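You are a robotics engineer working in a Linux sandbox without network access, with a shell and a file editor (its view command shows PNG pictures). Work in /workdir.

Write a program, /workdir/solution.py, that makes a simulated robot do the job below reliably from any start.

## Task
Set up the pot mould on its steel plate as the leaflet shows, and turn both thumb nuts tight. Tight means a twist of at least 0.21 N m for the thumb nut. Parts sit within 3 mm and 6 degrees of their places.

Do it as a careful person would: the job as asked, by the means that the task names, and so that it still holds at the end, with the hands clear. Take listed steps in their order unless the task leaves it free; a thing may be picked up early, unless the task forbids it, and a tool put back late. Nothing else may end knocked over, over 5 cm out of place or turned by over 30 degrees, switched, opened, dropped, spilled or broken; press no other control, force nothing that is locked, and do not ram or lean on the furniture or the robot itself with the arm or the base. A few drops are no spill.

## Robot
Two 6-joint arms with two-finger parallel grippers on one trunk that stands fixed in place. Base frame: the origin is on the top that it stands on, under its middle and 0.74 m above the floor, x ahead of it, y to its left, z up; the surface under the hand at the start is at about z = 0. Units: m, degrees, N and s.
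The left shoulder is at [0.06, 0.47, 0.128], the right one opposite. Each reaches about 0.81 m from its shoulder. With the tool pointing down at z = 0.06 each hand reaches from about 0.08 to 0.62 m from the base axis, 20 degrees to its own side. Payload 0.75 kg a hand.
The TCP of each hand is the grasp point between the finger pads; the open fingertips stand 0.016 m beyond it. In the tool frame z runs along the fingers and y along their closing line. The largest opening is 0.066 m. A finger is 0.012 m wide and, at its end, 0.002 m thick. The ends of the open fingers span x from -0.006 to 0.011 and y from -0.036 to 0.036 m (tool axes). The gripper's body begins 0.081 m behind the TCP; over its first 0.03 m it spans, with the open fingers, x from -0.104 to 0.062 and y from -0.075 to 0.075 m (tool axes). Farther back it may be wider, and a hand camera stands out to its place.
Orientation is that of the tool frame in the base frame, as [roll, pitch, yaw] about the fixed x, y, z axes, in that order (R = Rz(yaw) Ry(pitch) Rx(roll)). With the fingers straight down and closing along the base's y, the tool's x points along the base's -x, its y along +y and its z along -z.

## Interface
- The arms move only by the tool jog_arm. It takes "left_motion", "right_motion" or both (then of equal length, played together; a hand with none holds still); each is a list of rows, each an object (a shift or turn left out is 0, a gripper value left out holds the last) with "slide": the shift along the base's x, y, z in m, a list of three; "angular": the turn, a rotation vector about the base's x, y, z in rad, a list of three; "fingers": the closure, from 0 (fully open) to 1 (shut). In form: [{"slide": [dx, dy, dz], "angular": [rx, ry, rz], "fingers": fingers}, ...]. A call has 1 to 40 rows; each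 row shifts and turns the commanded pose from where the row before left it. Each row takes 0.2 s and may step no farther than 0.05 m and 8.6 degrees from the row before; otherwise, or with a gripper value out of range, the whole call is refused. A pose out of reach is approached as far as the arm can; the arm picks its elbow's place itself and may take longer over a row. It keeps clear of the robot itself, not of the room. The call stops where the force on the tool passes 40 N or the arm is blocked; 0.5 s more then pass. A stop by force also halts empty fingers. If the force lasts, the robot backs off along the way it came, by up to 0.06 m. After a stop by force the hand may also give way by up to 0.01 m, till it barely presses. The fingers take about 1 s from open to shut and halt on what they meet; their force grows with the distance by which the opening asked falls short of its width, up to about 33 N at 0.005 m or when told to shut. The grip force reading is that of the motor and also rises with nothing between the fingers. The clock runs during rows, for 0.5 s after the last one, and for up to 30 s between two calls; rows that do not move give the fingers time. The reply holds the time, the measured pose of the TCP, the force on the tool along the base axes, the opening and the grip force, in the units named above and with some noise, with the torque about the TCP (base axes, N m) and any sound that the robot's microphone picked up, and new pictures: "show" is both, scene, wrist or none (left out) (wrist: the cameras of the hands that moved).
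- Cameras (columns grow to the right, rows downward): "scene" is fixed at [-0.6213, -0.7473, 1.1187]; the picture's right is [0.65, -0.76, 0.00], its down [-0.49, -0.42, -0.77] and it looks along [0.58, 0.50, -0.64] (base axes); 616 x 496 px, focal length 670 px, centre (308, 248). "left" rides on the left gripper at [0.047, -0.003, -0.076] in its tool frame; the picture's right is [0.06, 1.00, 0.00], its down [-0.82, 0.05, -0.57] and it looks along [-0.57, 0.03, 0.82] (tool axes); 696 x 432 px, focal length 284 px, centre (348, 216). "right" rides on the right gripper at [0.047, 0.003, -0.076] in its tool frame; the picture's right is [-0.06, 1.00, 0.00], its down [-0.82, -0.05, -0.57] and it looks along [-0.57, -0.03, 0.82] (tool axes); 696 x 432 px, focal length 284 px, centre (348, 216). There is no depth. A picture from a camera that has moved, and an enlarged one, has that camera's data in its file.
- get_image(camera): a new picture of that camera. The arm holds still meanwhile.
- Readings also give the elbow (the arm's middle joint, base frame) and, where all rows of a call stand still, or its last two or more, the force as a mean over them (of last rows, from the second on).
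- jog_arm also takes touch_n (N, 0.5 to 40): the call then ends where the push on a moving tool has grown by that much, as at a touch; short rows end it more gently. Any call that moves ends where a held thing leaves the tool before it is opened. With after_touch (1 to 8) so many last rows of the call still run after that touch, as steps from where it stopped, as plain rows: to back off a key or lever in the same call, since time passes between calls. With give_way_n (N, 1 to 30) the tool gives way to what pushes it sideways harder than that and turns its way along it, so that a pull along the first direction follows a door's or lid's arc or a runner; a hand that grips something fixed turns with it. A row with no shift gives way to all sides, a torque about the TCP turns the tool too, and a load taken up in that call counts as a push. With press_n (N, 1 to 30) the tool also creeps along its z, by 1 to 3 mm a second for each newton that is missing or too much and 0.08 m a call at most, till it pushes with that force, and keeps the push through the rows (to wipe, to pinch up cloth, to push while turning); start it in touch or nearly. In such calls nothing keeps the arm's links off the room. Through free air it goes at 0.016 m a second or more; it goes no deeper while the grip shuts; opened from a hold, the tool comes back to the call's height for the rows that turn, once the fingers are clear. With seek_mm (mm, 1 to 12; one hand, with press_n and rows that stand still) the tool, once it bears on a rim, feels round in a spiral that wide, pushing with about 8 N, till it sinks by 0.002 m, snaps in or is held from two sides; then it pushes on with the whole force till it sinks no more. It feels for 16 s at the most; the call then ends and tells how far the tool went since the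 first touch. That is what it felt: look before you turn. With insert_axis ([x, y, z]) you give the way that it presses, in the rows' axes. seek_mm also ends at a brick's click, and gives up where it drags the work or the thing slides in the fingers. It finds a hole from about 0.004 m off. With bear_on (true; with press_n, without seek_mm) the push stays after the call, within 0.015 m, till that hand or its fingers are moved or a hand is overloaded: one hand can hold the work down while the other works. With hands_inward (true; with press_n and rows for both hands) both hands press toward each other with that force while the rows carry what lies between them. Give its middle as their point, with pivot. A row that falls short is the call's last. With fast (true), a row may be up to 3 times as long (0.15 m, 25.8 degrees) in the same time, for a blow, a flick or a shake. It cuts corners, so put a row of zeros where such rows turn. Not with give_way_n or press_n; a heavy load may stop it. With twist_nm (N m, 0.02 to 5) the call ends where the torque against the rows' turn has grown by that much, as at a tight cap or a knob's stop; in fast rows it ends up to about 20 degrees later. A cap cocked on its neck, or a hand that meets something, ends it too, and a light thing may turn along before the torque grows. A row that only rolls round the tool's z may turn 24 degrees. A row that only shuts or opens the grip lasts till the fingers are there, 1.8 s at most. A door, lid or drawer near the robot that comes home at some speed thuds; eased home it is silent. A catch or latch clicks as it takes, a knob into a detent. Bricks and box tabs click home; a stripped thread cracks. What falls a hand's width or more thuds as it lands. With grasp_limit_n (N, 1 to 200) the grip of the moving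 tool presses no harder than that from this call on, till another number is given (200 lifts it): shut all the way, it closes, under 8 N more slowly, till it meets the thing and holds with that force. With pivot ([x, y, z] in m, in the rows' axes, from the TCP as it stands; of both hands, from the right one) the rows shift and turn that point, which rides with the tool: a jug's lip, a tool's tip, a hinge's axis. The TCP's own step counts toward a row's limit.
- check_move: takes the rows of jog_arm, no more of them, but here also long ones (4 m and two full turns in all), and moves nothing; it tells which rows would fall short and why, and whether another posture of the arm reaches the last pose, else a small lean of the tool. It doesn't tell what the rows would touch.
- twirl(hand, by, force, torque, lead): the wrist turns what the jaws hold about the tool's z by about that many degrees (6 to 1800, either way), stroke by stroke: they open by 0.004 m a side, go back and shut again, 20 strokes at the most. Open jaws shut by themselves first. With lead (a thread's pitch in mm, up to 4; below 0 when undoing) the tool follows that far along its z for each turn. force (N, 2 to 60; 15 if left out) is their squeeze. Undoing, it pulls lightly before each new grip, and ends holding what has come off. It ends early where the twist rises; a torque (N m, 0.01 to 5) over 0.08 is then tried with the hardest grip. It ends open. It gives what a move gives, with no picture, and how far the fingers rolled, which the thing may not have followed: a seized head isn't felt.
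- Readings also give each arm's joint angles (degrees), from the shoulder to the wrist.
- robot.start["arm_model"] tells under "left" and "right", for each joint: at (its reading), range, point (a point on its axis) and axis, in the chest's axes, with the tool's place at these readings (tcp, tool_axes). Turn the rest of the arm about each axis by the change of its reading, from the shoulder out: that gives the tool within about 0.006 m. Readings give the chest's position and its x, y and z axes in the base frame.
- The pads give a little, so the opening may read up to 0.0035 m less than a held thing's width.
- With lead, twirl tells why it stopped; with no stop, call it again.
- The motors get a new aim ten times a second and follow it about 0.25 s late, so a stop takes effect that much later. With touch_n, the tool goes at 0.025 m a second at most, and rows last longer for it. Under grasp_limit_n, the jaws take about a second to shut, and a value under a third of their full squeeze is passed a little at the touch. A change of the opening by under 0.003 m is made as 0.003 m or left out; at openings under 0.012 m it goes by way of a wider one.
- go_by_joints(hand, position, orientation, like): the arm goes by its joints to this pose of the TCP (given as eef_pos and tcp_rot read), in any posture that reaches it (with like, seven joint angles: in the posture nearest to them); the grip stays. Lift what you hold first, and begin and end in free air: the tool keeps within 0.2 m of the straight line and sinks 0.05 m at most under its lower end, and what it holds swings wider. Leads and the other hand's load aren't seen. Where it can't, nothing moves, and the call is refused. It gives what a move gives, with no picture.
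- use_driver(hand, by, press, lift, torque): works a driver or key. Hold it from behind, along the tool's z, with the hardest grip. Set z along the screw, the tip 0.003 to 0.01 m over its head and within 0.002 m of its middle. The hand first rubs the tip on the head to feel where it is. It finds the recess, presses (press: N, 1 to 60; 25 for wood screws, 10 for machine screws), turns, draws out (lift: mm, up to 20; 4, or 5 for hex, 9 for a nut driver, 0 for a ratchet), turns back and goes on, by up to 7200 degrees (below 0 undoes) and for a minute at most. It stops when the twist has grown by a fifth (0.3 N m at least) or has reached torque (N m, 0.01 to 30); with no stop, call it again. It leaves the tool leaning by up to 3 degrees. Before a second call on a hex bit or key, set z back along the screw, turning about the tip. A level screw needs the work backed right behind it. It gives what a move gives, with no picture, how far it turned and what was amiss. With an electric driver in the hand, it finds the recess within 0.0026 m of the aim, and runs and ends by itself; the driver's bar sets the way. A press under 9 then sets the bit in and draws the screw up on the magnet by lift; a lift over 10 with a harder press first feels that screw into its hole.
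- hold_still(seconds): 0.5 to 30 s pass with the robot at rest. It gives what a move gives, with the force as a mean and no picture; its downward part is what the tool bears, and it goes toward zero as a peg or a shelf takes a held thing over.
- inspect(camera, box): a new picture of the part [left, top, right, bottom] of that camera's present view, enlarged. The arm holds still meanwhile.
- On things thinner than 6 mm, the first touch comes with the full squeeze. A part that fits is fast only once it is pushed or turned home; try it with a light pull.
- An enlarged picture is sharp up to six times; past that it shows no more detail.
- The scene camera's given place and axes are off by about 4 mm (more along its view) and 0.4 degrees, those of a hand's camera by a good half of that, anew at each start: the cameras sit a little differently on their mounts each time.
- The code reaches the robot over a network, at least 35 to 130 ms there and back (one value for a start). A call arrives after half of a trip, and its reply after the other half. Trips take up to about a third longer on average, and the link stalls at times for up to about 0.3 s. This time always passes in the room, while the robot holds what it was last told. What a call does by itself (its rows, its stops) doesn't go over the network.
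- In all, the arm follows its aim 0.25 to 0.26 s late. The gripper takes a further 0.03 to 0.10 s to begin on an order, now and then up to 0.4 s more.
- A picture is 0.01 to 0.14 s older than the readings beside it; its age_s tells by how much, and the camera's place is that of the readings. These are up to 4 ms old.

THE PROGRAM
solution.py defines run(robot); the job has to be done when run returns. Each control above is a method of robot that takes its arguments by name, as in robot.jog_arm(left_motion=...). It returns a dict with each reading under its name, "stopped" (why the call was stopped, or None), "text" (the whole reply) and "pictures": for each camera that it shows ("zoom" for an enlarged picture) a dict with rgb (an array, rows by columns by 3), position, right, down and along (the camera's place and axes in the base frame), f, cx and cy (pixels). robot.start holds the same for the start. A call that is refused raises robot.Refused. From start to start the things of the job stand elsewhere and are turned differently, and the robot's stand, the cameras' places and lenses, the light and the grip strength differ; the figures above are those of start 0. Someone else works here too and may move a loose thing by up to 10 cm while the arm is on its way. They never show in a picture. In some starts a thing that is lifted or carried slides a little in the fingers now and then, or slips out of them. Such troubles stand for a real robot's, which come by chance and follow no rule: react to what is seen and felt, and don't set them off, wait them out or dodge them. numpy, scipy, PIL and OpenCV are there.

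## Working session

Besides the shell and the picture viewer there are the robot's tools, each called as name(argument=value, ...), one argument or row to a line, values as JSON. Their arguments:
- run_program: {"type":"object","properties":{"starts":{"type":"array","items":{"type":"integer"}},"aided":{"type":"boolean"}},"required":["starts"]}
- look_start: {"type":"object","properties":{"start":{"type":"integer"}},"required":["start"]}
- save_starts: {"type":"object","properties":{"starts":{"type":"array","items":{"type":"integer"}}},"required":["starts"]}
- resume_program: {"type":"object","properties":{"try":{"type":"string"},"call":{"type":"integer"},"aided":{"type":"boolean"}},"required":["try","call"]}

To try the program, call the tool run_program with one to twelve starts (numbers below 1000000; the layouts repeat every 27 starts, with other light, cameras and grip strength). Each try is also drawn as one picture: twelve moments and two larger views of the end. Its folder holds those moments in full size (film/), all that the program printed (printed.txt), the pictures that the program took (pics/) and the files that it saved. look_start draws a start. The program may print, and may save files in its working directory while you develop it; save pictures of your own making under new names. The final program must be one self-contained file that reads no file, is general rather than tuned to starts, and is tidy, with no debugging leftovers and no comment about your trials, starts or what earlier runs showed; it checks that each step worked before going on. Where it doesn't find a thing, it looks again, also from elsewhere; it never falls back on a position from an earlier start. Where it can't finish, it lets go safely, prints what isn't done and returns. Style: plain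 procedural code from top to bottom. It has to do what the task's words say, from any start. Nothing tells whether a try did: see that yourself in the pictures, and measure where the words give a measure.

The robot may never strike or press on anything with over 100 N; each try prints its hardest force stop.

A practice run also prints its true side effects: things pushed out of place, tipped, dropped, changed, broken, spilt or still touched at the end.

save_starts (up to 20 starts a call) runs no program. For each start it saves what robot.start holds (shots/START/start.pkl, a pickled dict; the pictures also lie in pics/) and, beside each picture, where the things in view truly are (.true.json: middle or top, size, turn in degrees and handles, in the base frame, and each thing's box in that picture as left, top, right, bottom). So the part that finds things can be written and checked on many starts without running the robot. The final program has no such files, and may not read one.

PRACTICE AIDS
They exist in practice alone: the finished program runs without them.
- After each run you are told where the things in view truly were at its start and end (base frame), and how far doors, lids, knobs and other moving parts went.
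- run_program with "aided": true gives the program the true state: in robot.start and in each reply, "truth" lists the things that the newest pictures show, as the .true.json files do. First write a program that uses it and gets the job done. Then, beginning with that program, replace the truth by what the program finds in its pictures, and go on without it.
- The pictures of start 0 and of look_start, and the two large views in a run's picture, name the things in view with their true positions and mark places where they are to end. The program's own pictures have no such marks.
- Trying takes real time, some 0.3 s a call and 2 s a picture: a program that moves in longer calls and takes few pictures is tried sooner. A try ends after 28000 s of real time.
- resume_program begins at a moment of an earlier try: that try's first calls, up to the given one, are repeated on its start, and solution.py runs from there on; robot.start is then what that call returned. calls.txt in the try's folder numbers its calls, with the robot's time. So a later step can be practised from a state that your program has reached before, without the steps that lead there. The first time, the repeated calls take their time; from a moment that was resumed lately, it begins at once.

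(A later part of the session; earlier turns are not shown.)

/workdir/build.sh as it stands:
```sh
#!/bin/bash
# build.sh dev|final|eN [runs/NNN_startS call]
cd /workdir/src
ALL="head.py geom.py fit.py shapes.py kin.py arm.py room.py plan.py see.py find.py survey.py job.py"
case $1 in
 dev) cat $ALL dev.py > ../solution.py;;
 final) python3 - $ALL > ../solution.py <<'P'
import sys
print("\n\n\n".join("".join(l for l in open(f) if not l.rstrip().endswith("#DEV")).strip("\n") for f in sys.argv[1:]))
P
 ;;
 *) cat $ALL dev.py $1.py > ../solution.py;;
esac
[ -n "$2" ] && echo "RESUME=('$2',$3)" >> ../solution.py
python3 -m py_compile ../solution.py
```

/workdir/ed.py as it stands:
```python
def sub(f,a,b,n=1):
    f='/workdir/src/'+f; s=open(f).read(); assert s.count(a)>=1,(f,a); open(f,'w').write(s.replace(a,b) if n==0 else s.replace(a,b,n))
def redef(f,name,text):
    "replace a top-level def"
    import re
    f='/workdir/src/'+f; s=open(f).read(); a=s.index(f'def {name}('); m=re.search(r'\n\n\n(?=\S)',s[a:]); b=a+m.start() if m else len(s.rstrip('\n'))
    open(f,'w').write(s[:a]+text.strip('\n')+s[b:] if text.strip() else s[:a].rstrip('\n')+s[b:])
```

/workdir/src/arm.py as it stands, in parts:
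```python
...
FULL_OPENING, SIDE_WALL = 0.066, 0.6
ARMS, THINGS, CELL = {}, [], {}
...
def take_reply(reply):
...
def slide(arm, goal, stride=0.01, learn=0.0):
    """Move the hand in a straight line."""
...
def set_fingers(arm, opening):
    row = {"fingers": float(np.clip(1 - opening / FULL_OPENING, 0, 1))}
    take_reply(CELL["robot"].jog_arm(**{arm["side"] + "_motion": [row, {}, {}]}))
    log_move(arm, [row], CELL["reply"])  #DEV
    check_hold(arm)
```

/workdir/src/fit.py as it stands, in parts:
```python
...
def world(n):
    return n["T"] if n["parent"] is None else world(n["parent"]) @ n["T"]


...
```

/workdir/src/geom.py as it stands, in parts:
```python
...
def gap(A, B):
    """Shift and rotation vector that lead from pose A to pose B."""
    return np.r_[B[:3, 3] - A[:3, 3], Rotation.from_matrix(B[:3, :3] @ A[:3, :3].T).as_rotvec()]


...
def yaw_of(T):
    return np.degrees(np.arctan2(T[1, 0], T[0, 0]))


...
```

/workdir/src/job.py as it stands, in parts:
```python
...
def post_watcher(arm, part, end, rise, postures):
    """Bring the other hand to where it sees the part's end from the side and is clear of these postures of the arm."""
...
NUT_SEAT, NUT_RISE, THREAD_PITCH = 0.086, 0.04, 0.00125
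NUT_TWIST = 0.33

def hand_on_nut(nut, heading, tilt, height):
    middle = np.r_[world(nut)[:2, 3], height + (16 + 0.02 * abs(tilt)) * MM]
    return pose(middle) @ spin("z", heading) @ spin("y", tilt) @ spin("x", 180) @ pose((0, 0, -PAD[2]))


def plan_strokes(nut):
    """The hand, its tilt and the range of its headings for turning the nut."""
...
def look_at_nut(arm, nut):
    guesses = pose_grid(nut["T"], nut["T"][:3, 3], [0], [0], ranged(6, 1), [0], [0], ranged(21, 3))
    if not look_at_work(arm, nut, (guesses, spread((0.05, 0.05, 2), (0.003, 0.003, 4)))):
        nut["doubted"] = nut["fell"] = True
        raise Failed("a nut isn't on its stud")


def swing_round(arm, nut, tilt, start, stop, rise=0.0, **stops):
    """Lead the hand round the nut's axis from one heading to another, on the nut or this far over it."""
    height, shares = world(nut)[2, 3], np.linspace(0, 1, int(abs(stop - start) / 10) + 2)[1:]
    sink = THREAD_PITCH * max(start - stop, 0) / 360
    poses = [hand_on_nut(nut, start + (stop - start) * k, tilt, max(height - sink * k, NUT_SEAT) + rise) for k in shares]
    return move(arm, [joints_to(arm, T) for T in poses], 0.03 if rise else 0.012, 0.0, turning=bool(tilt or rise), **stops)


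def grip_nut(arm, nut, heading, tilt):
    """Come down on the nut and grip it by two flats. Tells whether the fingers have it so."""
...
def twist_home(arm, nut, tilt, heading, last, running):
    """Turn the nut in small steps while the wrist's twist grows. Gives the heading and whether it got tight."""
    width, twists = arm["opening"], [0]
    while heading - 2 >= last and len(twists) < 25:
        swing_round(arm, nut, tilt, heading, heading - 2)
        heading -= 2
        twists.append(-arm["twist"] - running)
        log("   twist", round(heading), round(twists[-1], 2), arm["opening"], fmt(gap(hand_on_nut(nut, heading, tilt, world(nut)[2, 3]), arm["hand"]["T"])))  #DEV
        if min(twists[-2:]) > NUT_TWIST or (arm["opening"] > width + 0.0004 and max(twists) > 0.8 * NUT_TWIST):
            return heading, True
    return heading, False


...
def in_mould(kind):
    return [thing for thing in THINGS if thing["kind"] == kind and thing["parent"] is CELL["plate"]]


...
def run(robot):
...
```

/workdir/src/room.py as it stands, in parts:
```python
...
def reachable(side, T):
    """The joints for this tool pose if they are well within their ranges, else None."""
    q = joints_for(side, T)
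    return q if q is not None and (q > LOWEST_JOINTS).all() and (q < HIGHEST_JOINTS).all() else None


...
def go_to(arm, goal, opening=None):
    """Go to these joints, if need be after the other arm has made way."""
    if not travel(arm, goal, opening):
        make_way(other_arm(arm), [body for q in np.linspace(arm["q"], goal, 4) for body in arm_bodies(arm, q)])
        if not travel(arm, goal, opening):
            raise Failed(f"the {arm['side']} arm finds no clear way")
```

```bash
cd /workdir && for f in runs/058_start174 runs/054_start128 runs/048_start147; do echo == $f; grep -E "CK|PLAN tighten" $f/log.txt | tail -4; done; awk '/PLAN tighten/{n++} n==2' runs/048_start147/log.txt | grep -E "PLAN tighten|twist|RESULT|stroke|nut at|!!" | sed -E 's/k[0-9]+ //g; s/ +/ /g' | cut -c1-90 | tail -22
cat > src/e22.py <<'E'
def probe(nut):
    side, tilt, last, first = plan_strokes(nut)
    arm = ARMS[side]
    log("PROBE", side, tilt, last, first)
    above = reachable(side, hand_on_nut(nut, first, tilt, NUT_SEAT + NUT_RISE))
    sweep = [reachable(side, hand_on_nut(nut, heading, tilt, NUT_SEAT)) for heading in range(last, first + 1, 5)]
    post_watcher(arm, nut, world(nut), 0, [above] + sweep[::5] + sweep[-1:])
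    go_to(arm, above, FULL_OPENING)
    look_at_nut(arm, nut)
    start = last + (yaw_of(world(nut)) + 22.5 - last) % 45
    log("  nut at", round(world(nut)[2, 3] * 1e3, 1), round(yaw_of(world(nut))), start)
    swing_round(arm, nut, tilt, first, start, NUT_RISE)
    grip_nut(arm, nut, start, tilt)
    top = min(start + 44, first + 8)
    h = start
    ups = list(np.arange(start + 2, top, 2))
    for g in ups + ups[-2::-1] + [start, start - 2, start - 4, start - 6]:
        swing_round(arm, nut, tilt, h, g)
        h = g
        one = -arm["twist"]
        take_reply(CELL["robot"].hold_still(seconds=1))
        log("   probe", round(g - start), round(one, 2), round(-arm["twist"], 2), arm["opening"], np.degrees(arm["command"] - arm["read"]).round(1), fmt(gap(hand_on_nut(nut, h, tilt, world(nut)[2, 3]), arm["hand"]["T"])))
    set_fingers(arm, FULL_OPENING)
    slide(arm, hand_on_nut(nut, h, tilt, NUT_SEAT + NUT_RISE), 0.006)
def assemble():
    for nut in sorted(in_mould("nut"), key=lambda n: -world(n)[0, 3]):
        probe(nut)
E
```

```text
== runs/058_start174
[1348] CK 703
[1348] CK 703
[1348] PLAN tighten right 28 165 275
[2062] CK 1045
== runs/054_start128
[1528] CK 806
[1528] CK 806
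[1528] PLAN tighten right 36 180 250
[2809] CK 1543
== runs/048_start147
[1823] CK 881
[1823] CK 881
[1823] PLAN tighten right 28 165 275
[2633] CK 1254
[2484] stroke 256 166 False 0.02 0.0289 0.2 0.1 -0.1 / 1.2 0.2 0.6
[2488] nut at 86.8 144 
[2512] stroke 256 166 False -0.05 0.0289 -1.0 0.1 -2.2 / 1.4 0.7 0.6
[2517] nut at 86.5 143 
[2543] stroke 256 166 False 0.07 0.0289 0.2 -0.3 -0.7 / 1.4 0.5 0.7
[2547] nut at 86.2 144 
[2575] stroke 257 166 False 0.12 0.0289 0.1 0.0 0.2 / 1.2 0.0 0.6
[2580] nut at 85.9 144 
[2598] !! right 21 ['stopped in row 6 (right hand): the torque grew by the amount asked; t
[2598] stroke 257 233 True -0.22 0.0285 0.2 -0.9 0.0 / 0.3 0.1 0.1
[2602] nut at 85.8 -149 
[2620] twist 232 0.2 0.0285 -0.5 -0.2 -1.2 / -0.4 0.0 0.9
[2622] twist 230 0.25 0.0285 -0.3 -0.2 -1.3 / -0.5 -0.1 1.3
[2622] twist 228 0.32 0.0285 -0.3 -0.1 -1.2 / -0.6 -0.1 1.5
[2624] twist 226 0.32 0.0285 -0.3 0.0 -1.3 / -0.7 -0.0 1.4
[2625] twist 224 0.31 0.0289 -0.5 0.1 -1.2 / -0.7 -0.4 1.4
[2626] twist 222 0.28 0.0285 -0.6 0.2 -1.2 / -0.7 -0.6 1.4
[2627] twist 220 0.32 0.0289 -0.6 0.2 -1.3 / -0.7 -0.6 1.6
[2628] twist 218 0.41 0.0289 -0.7 0.1 -1.3 / -0.8 -0.7 1.8
[2629] twist 216 0.45 0.0289 -0.7 0.2 -1.3 / -1.0 -0.6 1.8
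[2633] nut at 85.9 -163 
[2633] RESULT tighten 108.2 -1.1 85.9 / 0.0 -0.0 -164.8 
```

```bash
cd /workdir && ./build.sh e22 runs/054_start128 1543
```

```text
(no output)
```

resume_program(
  try="054_start128",
  call=1543,
)

```text
start 128: the program ran to its end; ended at 3124 s after 213 calls; force stops 2, the hardest at 40 N; side effects: none; picture: runs/060_start128/film.png
truly, at the start (base frame, m): mould plate middle [0.478, -0.096, 0.051], turned 3.0 degrees; mould core middle [0.094, -0.182, 0.023], turned 87.0 degrees; long wall middle [0.216, 0.22, 0.031], turned -90.0 degrees; end wall middle [0.366, 0.214, 0.031], turned -92.0 degrees; long wall middle [0.121, 0.136, 0.031], turned -78.0 degrees; end wall middle [0.416, 0.072, 0.031], turned -122.0 degrees; collar middle [0.385, -0.371, 0.006], turned -34.0 degrees; clamp bar middle [0.212, 0.004, 0.007], turned -85.0 degrees; drain pin middle [0.416, 0.211, 0.03], turned 138.0 degrees; drain pin middle [0.219, 0.346, 0.03], turned -147.0 degrees; thumb nut middle [0.309, 0.031, 0.009], turned -113.0 degrees; thumb nut middle [0.295, 0.159, 0.009], turned 8.0 degrees; pin holder middle [0.418, 0.305, 0.011], turned -90.0 degrees; leaflet middle [0.595, 0.25, 0.133], turned -92.0 degrees
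truly, at the end (base frame, m): mould plate middle [0.48, -0.095, 0.051], turned 4.0 degrees; mould core middle [0.48, -0.094, 0.033], turned 4.0 degrees; long wall middle [0.482, -0.143, 0.041], turned 4.0 degrees; end wall middle [0.545, -0.091, 0.041], turned -86.0 degrees; long wall middle [0.476, -0.047, 0.041], turned -176.0 degrees; end wall middle [0.413, -0.098, 0.041], turned -87.0 degrees; collar middle [0.478, -0.095, 0.046], turned 4.0 degrees; clamp bar middle [0.48, -0.094, 0.079], turned -176.0 degrees; drain pin middle [0.506, -0.092, 0.074], turned 26.0 degrees; drain pin middle [0.453, -0.096, 0.074], turned 102.0 degrees; thumb nut middle [0.372, -0.101, 0.095], turned -156.0 degrees; thumb nut middle [0.587, -0.088, 0.095], turned -94.0 degrees; pin holder middle [0.418, 0.305, 0.011], turned -90.0 degrees; leaflet middle [0.595, 0.25, 0.133], turned -92.0 degrees
```

```bash
cd /workdir; grep -E "PROBE|probe|nut at|gripped|!!|FAILED" runs/060_start128/log.txt | sed -E 's/k[0-9]+ //g; s/ +/ /g' | cut -c1-100 | awk 'NR<=56 || NR%2==0'
```

```text
[2809] PROBE right 36 180 250
[2817] nut at 85.9 172 194.64247445260958
[2845] nut gripped 0.0286 0.2 -0.5 2.2 / -0.0 -0.0 -0.1
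[2848] probe 2 -0.28 -0.19 0.0287 [ 0.2 -0.4 -0.1 -1. 0.1 0.3] 0.3 -0.6 2.3 / 0.4 0.1 -1.0
[2850] probe 4 -0.45 -0.3 0.0289 [ 0.3 -0.7 0.5 -1.6 -0.4 0.4] 0.8 -0.7 2.2 / 0.6 0.6 -1.2
[2853] probe 6 -0.49 -0.36 0.029 [ 0.4 -0.8 0.6 -1.7 -0.4 -0.1] 1.1 -0.6 2.0 / 1.0 0.8 -1.7
[2855] probe 8 -0.68 -0.49 0.0293 [ 0.3 -0.7 0.4 -1.5 -0.1 -0.6] 1.2 -0.3 2.0 / 1.3 0.7 -1.9
[2858] probe 10 -0.52 -0.35 0.0295 [ 0.4 -0.7 0.4 -1.9 0.2 0.3] 1.8 0.0 1.9 / 1.2 0.6 -1.3
[2860] probe 12 -0.42 -0.36 0.0296 [ 0.5 -0.8 0.6 -2.2 -0.2 0.7] 1.6 -0.0 1.9 / 1.1 0.8 -1.1
[2863] probe 14 -0.41 -0.33 0.0299 [ 0.4 -0.9 0.9 -2.1 -0.5 0.4] 1.6 0.1 1.9 / 1.0 1.0 -1.3
[2866] probe 16 -0.39 -0.37 0.0303 [ 0.5 -0.7 0.3 -2.3 0.2 0.8] 1.5 0.1 2.0 / 1.3 0.7 -1.0
[2868] probe 18 -0.37 -0.29 0.0304 [ 0.5 -0.8 0.5 -2.4 -0.1 1.1] 1.4 0.0 1.9 / 1.1 0.9 -0.8
[2871] probe 20 -0.34 -0.32 0.0306 [ 0.5 -0.7 0.4 -2.3 -0.2 1. ] 1.1 0.0 1.8 / 1.0 0.8 -0.8
[2873] probe 22 -0.19 -0.21 0.0307 [ 0.5 -0.8 0.6 -2.3 -0.3 1.3] 1.1 -0.4 1.8 / 0.8 0.9 -0.6
[2876] probe 24 -0.25 -0.18 0.0308 [ 0.6 0.6 -0. -2.7 -0.6 1.8] 0.8 -0.4 1.6 / 0.7 1.1 -0.2
[2878] probe 26 -0.17 -0.12 0.0309 [ 0.6 0.6 -0. -2.7 -0.5 1.7] 1.0 -0.2 1.6 / 0.9 1.1 -0.3
[2881] probe 28 -0.17 -0.16 0.0309 [ 0.5 0.4 0.4 -2.3 -1.1 1.1] 0.9 -0.0 1.6 / 0.7 1.4 -0.5
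[2883] probe 30 -0.19 -0.14 0.0309 [ 0.5 0.5 0. -2.4 -0.5 1.4] 1.0 0.2 1.6 / 0.8 1.0 -0.3
[2886] probe 32 -0.19 -0.09 0.0308 [ 0.5 0.5 0.3 -2. -0.9 1.1] 0.6 -0.0 1.7 / 0.5 1.2 -0.3
[2888] probe 34 -0.08 -0.05 0.0308 [ 0.5 0.6 -0.1 -2.3 -0.5 1.6] 0.6 -0.2 1.6 / 0.7 1.0 -0.1
[2891] probe 36 -0.05 -0.03 0.0307 [ 0.6 0.3 0.7 -2.2 -1.6 1.5] 0.4 -0.3 1.7 / 0.3 1.4 0.2
[2894] probe 38 0.0 0.01 0.0306 [ 0.6 0.2 0.9 -2.3 -1.6 1.8] 0.7 0.1 1.7 / 0.3 1.3 0.5
[2896] probe 40 0.04 0.07 0.0302 [ 0.6 -0.1 1.3 -2.3 -1.9 1.7] 1.0 0.6 1.7 / 0.4 1.4 0.6
[2899] probe 42 0.08 0.13 0.0299 [ 0.6 -0.1 1.2 -2.2 -1.6 2. ] 1.2 1.0 1.7 / 0.4 1.0 0.8
[2901] probe 40 0.46 0.39 0.03 [ 0.8 -1.5 1.8 -2.3 -1.6 3.3] 1.4 1.1 1.5 / 0.0 0.5 1.6
[2904] probe 38 0.46 0.43 0.0302 [ 0.7 -1.4 1.7 -2.1 -1.6 3.4] 1.3 0.9 1.6 / -0.2 0.3 1.7
[2906] probe 36 0.44 0.42 0.0303 [ 0.8 -1.1 1. -2.9 -0.9 4.3] 0.8 0.6 1.4 / 0.1 0.1 1.9
[2909] probe 34 0.48 0.41 0.0306 [ 0.7 -1.2 1.3 -2.2 -1.2 3.8] 1.0 0.7 1.4 / -0.4 0.2 1.8
[2911] probe 32 0.48 0.37 0.0306 [ 0.7 -1.1 1. -2.4 -0.9 3.9] 0.9 0.4 1.4 / -0.2 0.2 1.7
[2914] probe 30 0.45 0.36 0.0307 [ 0.7 -1.2 1.1 -2.5 -0.8 4.1] 1.4 0.9 1.4 / -0.2 0.1 1.8
[2916] probe 28 0.38 0.39 0.0308 [ 0.7 -1.3 1.3 -2.5 -1. 4.2] 1.7 1.0 1.3 / -0.4 0.1 1.8
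[2919] probe 26 0.36 0.36 0.0308 [ 0.7 -1.3 1.4 -2.5 -1.1 4.1] 1.7 0.9 1.3 / -0.4 0.2 1.7
[2922] probe 24 0.28 0.24 0.0308 [ 0.7 -1.1 1.1 -2.5 -1. 3.5] 1.1 0.4 1.3 / -0.2 0.5 1.2
[2924] probe 22 0.29 0.25 0.0307 [ 0.7 -1.1 1. -2.5 -0.8 3.7] 1.4 0.4 1.3 / -0.3 0.3 1.3
[2927] probe 20 0.22 0.2 0.0306 [ 0.6 -1. 0.9 -2.2 -0.6 3.2] 1.3 0.3 1.2 / -0.3 0.3 0.9
[2929] probe 18 0.18 0.16 0.0304 [ 0.7 0.5 -0. -2.5 -0.2 3.5] 1.4 0.2 1.0 / -0.1 0.3 0.9
[2932] probe 16 0.14 0.08 0.0303 [ 0.7 0.6 -0.3 -2.3 0.3 3.2] 2.0 0.5 0.9 / 0.1 0.0 0.8
[2934] probe 14 0.08 0.05 0.03 [ 0.5 0.7 -0.5 -1.7 0.4 2.3] 1.4 0.4 1.1 / 0.1 -0.0 0.3
[2937] probe 12 0.05 0.01 0.0296 [ 0.5 0.8 -0.6 -1.4 0.5 1.8] 1.2 0.1 1.1 / 0.1 -0.1 0.1
[2939] probe 10 0.06 -0.07 0.0293 [ 0.5 1. -1. -1.5 0.8 2.2] 1.0 -0.2 1.1 / 0.1 -0.2 0.3
[2942] probe 8 0.05 -0.02 0.029 [ 0.5 0.9 -0.9 -1.3 0.5 1.8] 0.6 -0.3 1.1 / -0.0 -0.1 0.1
[2944] probe 6 0.13 0.12 0.0287 [ 0.5 0.8 -0.7 -1.6 0.4 2.5] 0.9 -0.2 1.0 / -0.2 -0.0 0.5
[2947] probe 4 0.25 0.25 0.0286 [ 0.5 1. -1.1 -1.5 1. 3. ] 1.0 -0.2 0.7 / -0.4 -0.4 1.1
[2950] probe 2 0.43 0.37 0.0287 [ 0.6 1.1 -1.3 -1.6 1.2 3.8] 0.7 -0.2 0.7 / -0.7 -0.4 1.7
[2952] probe 0 0.63 0.54 0.0289 [ 0.5 1.3 -1.6 -1.1 1.4 3.6] 0.5 -0.4 0.9 / -0.9 -0.7 1.8
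[2955] probe -2 0.64 0.59 0.0291 [ 0.3 1. -1.3 -0.5 1. 3.3] 0.8 -0.3 0.8 / -1.4 -0.8 1.7
[2957] probe -4 0.63 0.54 0.0294 [ 0.5 1. -1.1 -1. 1. 3.5] 1.1 -0.2 0.7 / -1.1 -0.5 1.7
[2960] probe -6 0.46 0.46 0.0296 [ 0.4 0.8 -0.7 -0.8 0.5 3.2] 1.4 -0.2 0.8 / -1.3 -0.5 1.4
[2964] PROBE right 0 65 395
[2978] nut at 85.9 -18 94.745741877578
[3005] nut gripped 0.0286 0.4 -0.6 0.3 / 0.4 -0.5 0.1
[3008] probe 2 -0.27 -0.25 0.0286 [-0.8 -0.5 2.2 2.3 -3. -2.5] 0.4 -0.6 0.3 / 0.3 -0.3 -1.3
[3010] probe 4 -0.31 -0.19 0.0286 [-0.7 -0.5 2.3 2.1 -3.1 -2.3] 0.5 -0.6 0.4 / 0.4 -0.2 -1.2
[3013] probe 6 -0.34 -0.25 0.0286 [-0.7 -0.4 2.2 2.2 -2.9 -2.3] 0.6 -0.6 0.4 / 0.4 -0.3 -1.2
[3015] probe 8 -0.27 -0.23 0.0286 [-0.7 -0.4 2.2 2.1 -3. -2.1] 0.6 -0.6 0.4 / 0.4 -0.3 -1.0
[3018] probe 10 -0.28 -0.17 0.0286 [-0.7 -0.4 2.2 2.1 -2.9 -2.1] 0.6 -0.6 0.4 / 0.5 -0.3 -1.0
[3023] probe 14 -0.22 -0.13 0.0286 [-0.7 -0.4 2.1 2.1 -2.8 -1.8] 0.6 -0.6 0.4 / 0.5 -0.3 -0.7
[3028] probe 18 -0.15 -0.12 0.0286 [-0.7 -0.4 2.1 2.2 -2.7 -1.8] 0.8 -0.5 0.4 / 0.5 -0.4 -0.7
[3033] probe 22 -0.06 -0.05 0.0286 [-0.7 -0.1 1.6 2. -2.2 -1.6] 0.8 -0.5 0.3 / 0.9 -0.5 -0.6
[3038] probe 26 -0.12 -0.09 0.0286 [-0.7 -0.1 1.5 2. -2.1 -1.8] 0.8 -0.5 0.3 / 1.0 -0.6 -0.8
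[3043] probe 30 -0.05 -0.01 0.0286 [-0.6 -0.1 1.5 1.9 -2. -1.3] 0.9 -0.5 0.3 / 1.1 -0.5 -0.4
[3048] probe 34 -0.08 -0.1 0.0286 [-0.6 0. 1.4 1.8 -1.9 -1.6] 0.9 -0.4 0.3 / 1.2 -0.5 -0.7
[3054] probe 38 -0.05 -0.0 0.0287 [-0.6 -0. 1.5 1.9 -1.9 -1.4] 1.0 -0.4 0.3 / 1.2 -0.5 -0.5
[3059] probe 42 -0.08 -0.06 0.0287 [-0.5 0.3 1. 1.8 -1.3 -1.4] 1.0 -0.4 0.3 / 1.5 -0.8 -0.5
[3064] probe 38 0.04 0.05 0.0287 [-0.5 0.3 0.9 1.8 -1.2 -0.9] 0.9 -0.4 0.3 / 1.6 -0.8 -0.0
[3069] probe 34 0.08 0.09 0.0287 [-0.6 0.2 1. 2. -1.4 -0.8] 0.9 -0.5 0.3 / 1.4 -0.9 0.2
[3074] probe 30 0.02 0.02 0.0287 [-0.7 0.2 1.1 2.2 -1.6 -1.1] 0.8 -0.5 0.2 / 1.2 -0.9 -0.0
[3079] probe 26 0.11 0.1 0.0287 [-0.7 0.1 1.2 2.1 -1.7 -0.6] 0.8 -0.6 0.2 / 1.1 -0.8 0.5
[3084] probe 22 0.18 0.11 0.0286 [-0.7 0.1 1.3 2.1 -1.8 -0.6] 0.8 -0.6 0.2 / 1.1 -0.7 0.5
[3089] probe 18 0.09 0.08 0.0286 [-0.7 0. 1.4 2.2 -2. -1. ] 0.6 -0.6 0.3 / 0.9 -0.8 0.1
[3094] probe 14 0.2 0.16 0.0286 [-0.7 -0.1 1.7 2.2 -2.3 -0.5] 0.6 -0.7 0.3 / 0.7 -0.6 0.6
[3100] probe 10 0.24 0.17 0.0286 [-0.8 -0.2 1.9 2.3 -2.5 -0.5] 0.5 -0.6 0.3 / 0.5 -0.6 0.7
[3105] probe 6 0.26 0.15 0.0286 [-0.8 -0.4 2. 2.4 -2.8 -0.5] 0.5 -0.6 0.2 / 0.4 -0.5 0.8
[3110] probe 2 0.43 0.31 0.0286 [-0.8 -0.5 2.3 2.3 -3.1 -0. ] 0.5 -0.5 0.2 / 0.2 -0.3 1.2
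[3115] probe -2 0.44 0.4 0.0286 [-0.8 -0.5 2.3 2.3 -3.2 0.3] 0.4 -0.6 0.3 / 0.2 -0.3 1.5
[3120] probe -6 0.6 0.42 0.0286 [-0.8 -0.7 2.5 2.3 -3.4 0.5] 0.4 -0.5 0.3 / 0.1 -0.2 1.7
```

```bash
cd /workdir && python3 - <<'E'
import glob,re
for d in sorted(glob.glob('runs/05[348]_start*')):
    seq=[];tilt=None;run=[]
    out=[]
    for l in open(d+'/log.txt'):
        if 'PLAN tighten' in l: tilt=l.split()[-3]; seq=[]; run=[]
        m=re.search(r'twist (\d+) (\S+) (\S+)',l)
        if m: seq.append((float(m[2]),float(m[3])))
        m=re.search(r'stroke \d+ \d+ False (\S+)',l)
        if m: run.append(float(m[1]))
        if 'RESULT tighten' in l:
            import numpy as np
            out.append(f"t{tilt} r{np.median(run+[.1]):.2f} n{len(seq)} "+' '.join(f"{int(round(t*100))}" for t,w in seq[-7:])+f" w+{(seq[-1][1]-seq[0][1])*1e3:.1f}")
    print(d[-4:],' | '.join(out))
E
```

```text
t127 t0 r0.11 n7 20 22 25 29 30 37 38 w+0.4 | t0 r0.05 n3 31 38 36 w+0.0
t130 t0 r0.08 n6 22 32 33 31 41 41 w+0.0 | t0 r0.07 n2 39 40 w+0.0
t140 t0 r0.07 n5 30 32 32 41 45 w+0.3 | t0 r0.10 n7 27 25 26 28 33 40 37 w+0.3
t152 t0 r0.09 n4 26 25 34 43 w+0.0 | t0 r0.10 n5 27 34 29 36 38 w+0.0
5020 t0 r0.10 n7 21 22 25 31 32 37 41 w+0.0 | t0 r0.03 n6 20 24 26 30 43 52 w+0.0
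5032 t0 r0.07 n5 20 19 30 36 37 w+0.0 | t0 r0.07 n5 25 26 29 35 42 w+0.0
5055 t0 r0.10 n5 20 19 32 35 38 w+0.0 | t0 r0.10 n5 17 18 26 37 42 w+0.3
5060 t0 r0.10 n9 21 27 26 31 33 37 46 w+0.3 | t0 r0.08 n4 30 30 35 39 w+0.0
t128 t0 r0.08 n4 29 32 39 41 w+0.0 | t36 r0.02 n69 5 9 15 16 15 31 49 w+0.5
t129 t0 r0.08 n4 25 33 46 47 w+0.0 | t0 r0.09 n5 23 27 30 35 38 w+0.0
t131 t0 r0.10 n7 18 22 24 30 33 39 40 w+0.0 | t0 r0.10 n7 22 24 32 29 32 41 41 w+0.0
t132 t0 r0.07 n6 24 27 32 30 39 46 w+0.0 | t0 r0.06 n5 27 30 33 38 44 w+0.0
t133 t0 r0.08 n8 14 22 21 27 29 36 38 w+0.0 | t0 r0.07 n2 36 35 w+0.0
t134 t0 r0.08 n7 19 21 27 27 32 42 37 w+0.0 | t0 r0.10 n4 21 29 34 40 w+0.0
t137 t0 r0.10 n5 25 26 27 35 34 w+0.0 | t0 r0.10 n5 29 32 25 36 34 w+0.0
t138 t0 r0.11 n4 25 28 35 35 w+0.0 | t0 r0.05 n4 31 30 36 39 w+0.0
t139 t0 r0.09 n6 20 23 26 28 33 45 w+0.2 | t0 r0.06 n3 30 37 36 w+0.0
t141 t0 r0.06 n4 29 32 34 36 w+0.0 | t0 r0.07 n5 17 29 30 36 35 w+0.0
t142 t0 r0.07 n4 23 28 34 34 w+0.0 | t0 r0.08 n7 17 21 27 34 33 37 40 w+0.0
t143 t0 r0.06 n5 25 33 32 39 39 w+0.0 | t0 r0.09 n5 22 28 31 34 38 w+0.0
t144 t0 r0.11 n7 18 25 22 32 33 39 41 w+0.0 | t0 r0.08 n4 21 32 34 39 w+0.0
t145 t0 r0.08 n5 23 26 30 38 41 w+0.0 | t0 r0.10 n6 20 25 36 33 40 47 w+0.0
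t164 t0 r0.11 n4 28 29 34 34 w+0.0 | t0 r0.10 n7 23 28 30 34 33 43 46 w+0.0
t174 t0 r0.10 n5 20 26 29 39 36 w+0.0 | t28 r0.00 n7 21 39 28 31 30 36 38 w+0.0
```

```bash
cd /workdir && python3 - <<'E'
from ed import *
sub('job.py','NUT_TWIST = 0.33','NUT_TWIST = 0.42')
sub('job.py','''Gives the heading and whether it got tight."""
    width, twists = arm["opening"], [0]
''','''Gives the heading and whether it got tight.

    A tilted hand feels the twist less truly and has to feel more of it. A nut that pries the jaws apart is tight too."""
    width, twists, needed = arm["opening"], [0], NUT_TWIST + 0.007 * abs(tilt)
''')
sub('job.py','''        if min(twists[-2:]) > NUT_TWIST or (arm["opening"] > width + 0.0004 and max(twists) > 0.8 * NUT_TWIST):
''','''        pried = arm["opening"] > width + 0.0005 and max(twists) > 0.75 * NUT_TWIST
        if min(twists[-2:]) > needed or pried:
''')
E
grep -n "!!" runs/054_start128/log.txt | grep -v "torque grew" | cut -c1-420; n=$(grep -n "!!" runs/054_start128/log.txt | grep -v "torque grew" | head -1 | cut -d: -f1); sed -n "$((n-12)),$((n+8))p" runs/054_start128/log.txt | sed -E 's/k[0-9]+ //g; s/ +/ /g' | cut -c1-130; grep -i "force\|stop" runs/059_start155/calls.txt | head -5; head -3 runs/059_start155/calls.txt
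```

```text
767:[1783]   !! right 11 ['stopped in row 11 (right hand): the force on the tool passed its limit at 40 N (the readings are from after the stop); the commanded pose is now the measured one'] [42.2, 43.2, 0.0, 52.2, -23.4, 57.3, 49.5]
1018:[2683]   !! right 11 ['stopped in row 9 (right hand): the force on the tool passed its limit at 40 N (the readings are from after the stop); the commanded pose is now the measured one'] [41.5, 41.4, 0.0, 56.9, -22.1, 51.6, 44.5]
[1738] nut gripped 0.0286 -1.0 0.4 -2.3 / -0.0 0.3 0.2
[1740] stroke 227 182 False 0.19 0.0286 -0.4 -0.1 -2.2 / 0.5 0.3 0.3
[1744] work nut -0.0 0.0 0.0 / -0.0 0.0 0.2 hand 0.2 0.0 0.1 / -0.0 -0.2 -0.1 [0.96] [1. 1. 0.67 1. 0.82 0.97 0.77 0.74 0.82 0.52 
[1744] nut at 92.4 159 
[1753] settle -0.9 -0.1 -1.0 / 0.1 0.3 -0.0 miss 1.16
[1757] settle -0.2 -0.0 0.5 / -0.1 0.1 0.0 miss 0.24
[1760] nut gripped 0.0286 -0.5 0.4 2.4 / 0.0 0.0 -0.0
[1762] stroke 227 182 False 0.14 0.0286 0.2 -0.1 2.3 / 0.4 0.2 0.3
[1766] work nut -0.0 0.0 -0.0 / -0.0 -0.0 0.3 hand -0.2 -0.1 0.0 / 0.0 0.1 0.0 [0.96] [1. 1. 1. 1. 0.77 0.97 0.73 0.77 0.77 0.52 0
[1766] nut at 92.2 159 
[1775] settle -0.1 -0.5 1.0 / -0.2 -0.5 0.0 miss 0.67
[1778] nut gripped 0.0286 -1.3 -0.1 0.1 / -0.2 -0.3 0.5
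[1783] !! right 11 ['stopped in row 11 (right hand): the force on the tool passed its limit at 40 N (the readings are from after t
[1783] stroke 227 182 True -0.0 0.0286 -0.6 0.0 0.2 / 0.2 0.4 0.2
[1787] work nut 0.0 -0.0 0.0 / -0.0 0.0 -0.2 hand 0.3 0.2 -0.0 / 0.0 0.1 0.1 [0.97] [0.99 1. 0.89 1. 0.78 0.96 0.86 0.74 0.85 0.55
[1787] nut at 92.0 159 
[1795] settle -1.0 -0.5 0.9 / 0.0 -0.2 0.1 miss 1.34
[1798] settle 1.1 -0.4 1.2 / -0.0 0.1 -0.1 miss 1.29
[1802] settle 0.4 0.5 -1.2 / -0.2 -0.1 -0.1 miss 0.72
[1805] nut gripped 0.0286 -0.4 0.7 -0.9 / 0.0 -0.0 -0.0
[1806] twist 225 -0.04 0.0286 -0.3 0.6 -0.7 / 0.1 0.1 0.6
1 2.8 s jog_arm
2 5.8 s jog_arm
3 9.4 s jog_arm
```

```bash
cd /workdir && ./build.sh dev
```

```text
(no output)
```

run_program(
  starts=[182,201,209,158,159,160,161,162],
)

```text
start 182: the program ran to its end; ended at 3226 s after 1574 calls; force stops 1, the hardest at 40 N; side effects: none; picture: runs/061_start182/film.png
truly, at the start (base frame, m): mould plate middle [0.478, -0.096, 0.051], turned 3.0 degrees; mould core middle [0.094, -0.182, 0.023], turned 87.0 degrees; long wall middle [0.216, 0.22, 0.031], turned -90.0 degrees; end wall middle [0.366, 0.214, 0.031], turned -92.0 degrees; long wall middle [0.121, 0.136, 0.031], turned -78.0 degrees; end wall middle [0.416, 0.072, 0.031], turned -122.0 degrees; collar middle [0.384, -0.371, 0.006], turned -34.0 degrees; clamp bar middle [0.212, 0.004, 0.007], turned -85.0 degrees; drain pin middle [0.416, 0.21, 0.03], turned 137.0 degrees; drain pin middle [0.219, 0.346, 0.03], turned -147.0 degrees; thumb nut middle [0.309, 0.031, 0.009], turned -113.0 degrees; thumb nut middle [0.295, 0.159, 0.009], turned 8.0 degrees; pin holder middle [0.418, 0.305, 0.011], turned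 -90.0 degrees; leaflet middle [0.595, 0.25, 0.133], turned -92.0 degrees
truly, at the end (base frame, m): mould plate middle [0.478, -0.096, 0.051], turned 3.0 degrees; mould core middle [0.478, -0.096, 0.033], turned 4.0 degrees; long wall middle [0.481, -0.144, 0.041], turned 3.0 degrees; end wall middle [0.544, -0.092, 0.041], turned -87.0 degrees; long wall middle [0.475, -0.048, 0.041], turned -177.0 degrees; end wall middle [0.412, -0.1, 0.041], turned -87.0 degrees; collar middle [0.477, -0.096, 0.046], turned 3.0 degrees; clamp bar middle [0.479, -0.095, 0.079], turned -177.0 degrees; drain pin middle [0.452, -0.097, 0.074], turned 12.0 degrees; drain pin middle [0.504, -0.094, 0.074], turned 117.0 degrees; thumb nut middle [0.37, -0.102, 0.095], turned -154.0 degrees; thumb nut middle [0.586, -0.09, 0.095], turned -77.0 degrees; pin holder middle [0.418, 0.305, 0.011], turned -90.0 degrees; leaflet middle [0.595, 0.25, 0.133], turned -92.0 degrees
The mould is set up and both nuts are tight.

start 201: the program ran to its end; ended at 2192 s after 1119 calls; force stops 0; side effects: none; picture: runs/061_start201/film.png
truly, at the start (base frame, m): mould plate middle [0.396, -0.082, 0.051], turned 1.0 degrees; mould core middle [0.029, -0.233, 0.023], turned -18.0 degrees; long wall middle [0.06, 0.348, 0.031], turned -172.0 degrees; end wall middle [0.236, 0.323, 0.031], turned -97.0 degrees; long wall middle [0.196, 0.229, 0.031], turned 90.0 degrees; end wall middle [0.33, 0.061, 0.031], turned -102.0 degrees; collar middle [0.424, -0.324, 0.006], turned 18.0 degrees; clamp bar middle [0.105, -0.018, 0.007], turned -87.0 degrees; drain pin middle [-0.045, 0.238, 0.03], turned 15.0 degrees; drain pin middle [0.252, 0.062, 0.03], turned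 -134.0 degrees; thumb nut middle [0.143, 0.146, 0.009], turned -85.0 degrees; thumb nut middle [0.189, -0.192, 0.009], turned -118.0 degrees; leaflet middle [0.476, 0.308, 0.133], turned -91.0 degrees; pin holder middle [0.318, 0.305, 0.011], turned -90.0 degrees
truly, at the end (base frame, m): mould plate middle [0.396, -0.082, 0.051], turned 1.0 degrees; mould core middle [0.396, -0.081, 0.033], turned 1.0 degrees; long wall middle [0.394, -0.034, 0.041], turned -178.0 degrees; end wall middle [0.461, -0.08, 0.041], turned -89.0 degrees; long wall middle [0.397, -0.13, 0.041], turned 1.0 degrees; end wall middle [0.33, -0.084, 0.041], turned -89.0 degrees; collar middle [0.395, -0.082, 0.046], turned 1.0 degrees; clamp bar middle [0.396, -0.081, 0.079], turned -179.0 degrees; drain pin middle [0.37, -0.082, 0.074], turned -4.0 degrees; drain pin middle [0.421, -0.08, 0.074], turned -164.0 degrees; thumb nut middle [0.504, -0.079, 0.095], turned -170.0 degrees; thumb nut middle [0.288, -0.084, 0.095], turned -158.0 degrees; leaflet middle [0.476, 0.308, 0.133], turned -91.0 degrees; pin holder middle [0.318, 0.305, 0.011], turned -90.0 degrees
The mould is set up and both nuts are tight.

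start 209: the program ran to its end; ended at 3010 s after 1524 calls; force stops 0; side effects: none; picture: runs/061_start209/film.png
truly, at the start (base frame, m): mould plate middle [0.478, -0.096, 0.051], turned 3.0 degrees; mould core middle [0.094, -0.182, 0.023], turned 87.0 degrees; long wall middle [0.216, 0.22, 0.031], turned -90.0 degrees; end wall middle [0.366, 0.214, 0.031], turned -92.0 degrees; long wall middle [0.121, 0.136, 0.031], turned -78.0 degrees; end wall middle [0.416, 0.072, 0.031], turned -122.0 degrees; collar middle [0.385, -0.371, 0.006], turned -34.0 degrees; clamp bar middle [0.212, 0.004, 0.007], turned -85.0 degrees; drain pin middle [0.416, 0.211, 0.03], turned 138.0 degrees; drain pin middle [0.219, 0.346, 0.03], turned -147.0 degrees; thumb nut middle [0.309, 0.031, 0.009], turned -113.0 degrees; thumb nut middle [0.295, 0.159, 0.009], turned 8.0 degrees; pin holder middle [0.418, 0.305, 0.011], turned -90.0 degrees; leaflet middle [0.595, 0.25, 0.133], turned -92.0 degrees
truly, at the end (base frame, m): mould plate middle [0.479, -0.095, 0.051], turned 4.0 degrees; mould core middle [0.479, -0.095, 0.033], turned 4.0 degrees; long wall middle [0.481, -0.143, 0.041], turned 4.0 degrees; end wall middle [0.544, -0.092, 0.041], turned -87.0 degrees; long wall middle [0.475, -0.047, 0.041], turned -176.0 degrees; end wall middle [0.413, -0.099, 0.041], turned -87.0 degrees; collar middle [0.478, -0.095, 0.046], turned 4.0 degrees; clamp bar middle [0.479, -0.094, 0.079], turned -177.0 degrees; drain pin middle [0.453, -0.096, 0.074], turned 38.0 degrees; drain pin middle [0.504, -0.093, 0.074], turned 124.0 degrees; thumb nut middle [0.371, -0.102, 0.095], turned -156.0 degrees; thumb nut middle [0.587, -0.089, 0.095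], turned -100.0 degrees; pin holder middle [0.418, 0.305, 0.011], turned -90.0 degrees; leaflet middle [0.595, 0.25, 0.133], turned -92.0 degrees
The mould is set up and both nuts are tight.

start 158: the program ran to its end; ended at 1603 s after 758 calls; force stops 0; side effects: none; picture: runs/061_start158/film.png
truly, at the start (base frame, m): mould plate middle [0.306, -0.01, 0.051], turned -112.0 degrees; mould core middle [0.027, -0.143, 0.023], turned -72.0 degrees; long wall middle [0.271, 0.477, 0.031], turned -155.0 degrees; end wall middle [0.289, 0.372, 0.031], turned -99.0 degrees; long wall middle [0.231, 0.304, 0.031], turned 99.0 degrees; end wall middle [0.406, 0.221, 0.031], turned -96.0 degrees; collar middle [0.324, -0.361, 0.006], turned -120.0 degrees; clamp bar middle [0.136, 0.092, 0.007], turned 98.0 degrees; drain pin middle [0.055, 0.263, 0.03], turned -97.0 degrees; drain pin middle [0.417, 0.355, 0.03], turned -71.0 degrees; thumb nut middle [0.315, 0.266, 0.009], turned -62.0 degrees; thumb nut middle [0.307, 0.188, 0.009], turned -174.0 degrees; leaflet middle [0.544, 0.3, 0.133], turned -90.0 degrees; pin holder middle [0.368, 0.355, 0.011], turned -90.0 degrees
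truly, at the end (base frame, m): mould plate middle [0.306, -0.01, 0.051], turned -112.0 degrees; mould core middle [0.306, -0.01, 0.033], turned -112.0 degrees; long wall middle [0.261, 0.009, 0.041], turned -112.0 degrees; end wall middle [0.33, 0.052, 0.041], turned 158.0 degrees; long wall middle [0.35, -0.028, 0.041], turned 68.0 degrees; end wall middle [0.28, -0.07, 0.041], turned 158.0 degrees; collar middle [0.306, -0.01, 0.046], turned -112.0 degrees; clamp bar middle [0.306, -0.01, 0.079], turned 68.0 degrees; drain pin middle [0.296, -0.035, 0.074], turned 20.0 degrees; drain pin middle [0.315, 0.014, 0.074], turned -117.0 degrees; thumb nut middle [0.346, 0.091, 0.095], turned -107.0 degrees; thumb nut middle [0.265, -0.11, 0.095], turned 137.0 degrees; pin holder middle [0.368, 0.355, 0.011], turned -90.0 degrees; leaflet middle [0.544, 0.3, 0.133], turned -90.0 degrees
The mould is set up and both nuts are tight.

start 159: the program ran to its end; ended at 1830 s after 887 calls; force stops 0; side effects: none; picture: runs/061_start159/film.png
truly, at the start (base frame, m): mould plate middle [0.388, -0.025, 0.051], turned -90.0 degrees; mould core middle [0.217, -0.23, 0.023], turned -133.0 degrees; long wall middle [0.114, 0.331, 0.031], turned -156.0 degrees; end wall middle [0.416, 0.262, 0.031], turned -95.0 degrees; long wall middle [0.249, 0.279, 0.031], turned -74.0 degrees; end wall middle [0.469, 0.209, 0.031], turned -99.0 degrees; collar middle [0.528, -0.305, 0.006], turned -125.0 degrees; clamp bar middle [0.259, 0.032, 0.007], turned 82.0 degrees; drain pin middle [0.34, 0.246, 0.03], turned -107.0 degrees; drain pin middle [0.508, 0.059, 0.03], turned -7.0 degrees; thumb nut middle [0.417, 0.464, 0.009], turned -156.0 degrees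; thumb nut middle [0.513, -0.074, 0.009], turned -130.0 degrees; pin holder middle [0.468, 0.355, 0.011], turned -90.0 degrees; leaflet middle [0.651, 0.274, 0.133], turned -90.0 degrees
truly, at the end (base frame, m): mould plate middle [0.389, -0.024, 0.051], turned -90.0 degrees; mould core middle [0.389, -0.024, 0.033], turned -90.0 degrees; long wall middle [0.341, -0.023, 0.041], turned -90.0 degrees; end wall middle [0.388, -0.09, 0.041], turned 179.0 degrees; long wall middle [0.437, -0.024, 0.041], turned 89.0 degrees; end wall middle [0.39, 0.042, 0.041], turned 179.0 degrees; collar middle [0.389, -0.024, 0.046], turned -90.0 degrees; clamp bar middle [0.389, -0.024, 0.079], turned 90.0 degrees; drain pin middle [0.389, 0.002, 0.074], turned -117.0 degrees; drain pin middle [0.389, -0.05, 0.074], turned -26.0 degrees; thumb nut middle [0.389, 0.084, 0.095], turned 95.0 degrees; thumb nut middle [0.388, -0.132, 0.095], turned -160.0 degrees; pin holder middle [0.468, 0.355, 0.011], turned -90.0 degrees; leaflet middle [0.651, 0.274, 0.133], turned -90.0 degrees
Setback: the collar has slipped out of the fingers
The mould is set up and both nuts are tight.

start 160: the program ran to its end; ended at 1709 s after 812 calls; force stops 0; side effects: none; picture: runs/061_start160/film.png
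truly, at the start (base frame, m): mould plate middle [0.288, 0.0, 0.051], turned -90.0 degrees; mould core middle [0.165, -0.259, 0.023], turned -120.0 degrees; long wall middle [0.006, 0.223, 0.031], turned 33.0 degrees; end wall middle [0.309, 0.25, 0.031], turned -84.0 degrees; long wall middle [0.398, 0.205, 0.031], turned 94.0 degrees; end wall middle [0.255, 0.212, 0.031], turned -102.0 degrees; collar middle [0.365, -0.318, 0.006], turned 89.0 degrees; clamp bar middle [0.153, -0.03, 0.007], turned 85.0 degrees; drain pin middle [0.315, 0.426, 0.03], turned 152.0 degrees; drain pin middle [0.191, 0.258, 0.03], turned -92.0 degrees; thumb nut middle [0.162, 0.183, 0.009], turned -166.0 degrees; thumb nut middle [0.427, 0.013, 0.009], turned 48.0 degrees; leaflet middle [0.544, 0.3, 0.133], turned -90.0 degrees; pin holder middle [0.368, 0.355, 0.011], turned -90.0 degrees
truly, at the end (base frame, m): mould plate middle [0.288, 0.001, 0.051], turned -90.0 degrees; mould core middle [0.289, 0.001, 0.033], turned -90.0 degrees; long wall middle [0.24, 0.001, 0.041], turned -90.0 degrees; end wall middle [0.288, 0.067, 0.041], turned 0.0 degrees; long wall middle [0.336, 0.001, 0.041], turned 90.0 degrees; end wall middle [0.289, -0.065, 0.041], turned 0.0 degrees; collar middle [0.288, 0.001, 0.046], turned 90.0 degrees; clamp bar middle [0.289, 0.001, 0.079], turned 90.0 degrees; drain pin middle [0.289, 0.027, 0.074], turned 97.0 degrees; drain pin middle [0.289, -0.025, 0.074], turned -26.0 degrees; thumb nut middle [0.288, 0.109, 0.095], turned -161.0 degrees; thumb nut middle [0.288, -0.107, 0.095], turned 22.0 degrees; pin holder middle [0.368, 0.355, 0.011], turned -90.0 degrees; leaflet middle [0.544, 0.3, 0.133], turned -90.0 degrees
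The mould is set up and both nuts are tight.

start 161: the program ran to its end; ended at 1998 s after 922 calls; force stops 0; side effects: none; picture: runs/061_start161/film.png
truly, at the start (base frame, m): mould plate middle [0.324, -0.057, 0.051], turned -90.0 degrees; mould core middle [0.175, -0.301, 0.023], turned 39.0 degrees; long wall middle [0.079, 0.185, 0.031], turned 89.0 degrees; end wall middle [0.446, 0.178, 0.031], turned -107.0 degrees; long wall middle [0.259, 0.169, 0.031], turned -101.0 degrees; end wall middle [0.372, 0.177, 0.031], turned -113.0 degrees; collar middle [0.446, -0.333, 0.006], turned 100.0 degrees; clamp bar middle [0.172, 0.004, 0.007], turned -85.0 degrees; drain pin middle [0.477, -0.026, 0.03], turned -76.0 degrees; drain pin middle [0.162, 0.314, 0.03], turned 51.0 degrees; thumb nut middle [0.524, -0.006, 0.009], turned -83.0 degrees; thumb nut middle [0.269, 0.309, 0.009], turned -3.0 degrees; pin holder middle [0.418, 0.305, 0.011], turned -90.0 degrees; leaflet middle [0.585, 0.314, 0.133], turned -90.0 degrees
truly, at the end (base frame, m): mould plate middle [0.324, -0.057, 0.051], turned -90.0 degrees; mould core middle [0.324, -0.056, 0.033], turned 90.0 degrees; long wall middle [0.372, -0.057, 0.041], turned 89.0 degrees; end wall middle [0.323, -0.122, 0.041], turned 180.0 degrees; long wall middle [0.276, -0.056, 0.041], turned -90.0 degrees; end wall middle [0.325, 0.01, 0.041], turned 180.0 degrees; collar middle [0.324, -0.056, 0.046], turned 89.0 degrees; clamp bar middle [0.324, -0.056, 0.079], turned -90.0 degrees; drain pin middle [0.324, -0.082, 0.074], turned -61.0 degrees; drain pin middle [0.324, -0.03, 0.074], turned 170.0 degrees; thumb nut middle [0.323, -0.165, 0.095], turned -70.0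 degrees; thumb nut middle [0.325, 0.051, 0.095], turned -71.0 degrees; pin holder middle [0.418, 0.305, 0.011], turned -90.0 degrees; leaflet middle [0.585, 0.314, 0.133], turned -90.0 degrees
The mould is set up and both nuts are tight.

start 162: the program ran to its end; ended at 1806 s after 863 calls; force stops 0; side effects: none; picture: runs/061_start162/film.png
truly, at the start (base frame, m): mould plate middle [0.348, -0.043, 0.051], turned -93.0 degrees; mould core middle [0.191, -0.24, 0.023], turned -156.0 degrees; long wall middle [0.361, 0.443, 0.031], turned -18.0 degrees; end wall middle [0.329, 0.305, 0.031], turned -76.0 degrees; long wall middle [0.287, 0.311, 0.031], turned -90.0 degrees; end wall middle [0.445, 0.169, 0.031], turned -113.0 degrees; collar middle [0.541, -0.324, 0.006], turned -112.0 degrees; clamp bar middle [0.239, 0.263, 0.007], turned 86.0 degrees; drain pin middle [0.231, 0.054, 0.03], turned 130.0 degrees; drain pin middle [0.026, 0.189, 0.03], turned 117.0 degrees; thumb nut middle [0.381, 0.22, 0.009], turned -89.0 degrees; thumb nut middle [0.514, -0.043, 0.009], turned -148.0 degrees; pin holder middle [0.418, 0.305, 0.011], turned -90.0 degrees; leaflet middle [0.597, 0.268, 0.133], turned -91.0 degrees
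truly, at the end (base frame, m): mould plate middle [0.348, -0.043, 0.051], turned -93.0 degrees; mould core middle [0.348, -0.042, 0.033], turned -94.0 degrees; long wall middle [0.3, -0.039, 0.041], turned -93.0 degrees; end wall middle [0.344, -0.108, 0.041], turned 177.0 degrees; long wall middle [0.395, -0.045, 0.041], turned 87.0 degrees; end wall middle [0.351, 0.024, 0.041], turned 177.0 degrees; collar middle [0.347, -0.042, 0.046], turned -93.0 degrees; clamp bar middle [0.349, -0.042, 0.079], turned 87.0 degrees; drain pin middle [0.347, -0.068, 0.074], turned 112.0 degrees; drain pin middle [0.35, -0.016, 0.074], turned 114.0 degrees; thumb nut middle [0.354, 0.065, 0.095], turned -115.0 degrees; thumb nut middle [0.342, -0.15, 0.095], turned -163.0 degrees; pin holder middle [0.418, 0.305, 0.011], turned -90.0 degrees; leaflet middle [0.597, 0.268, 0.133], turned -91.0 degrees
The mould is set up and both nuts are tight.
```

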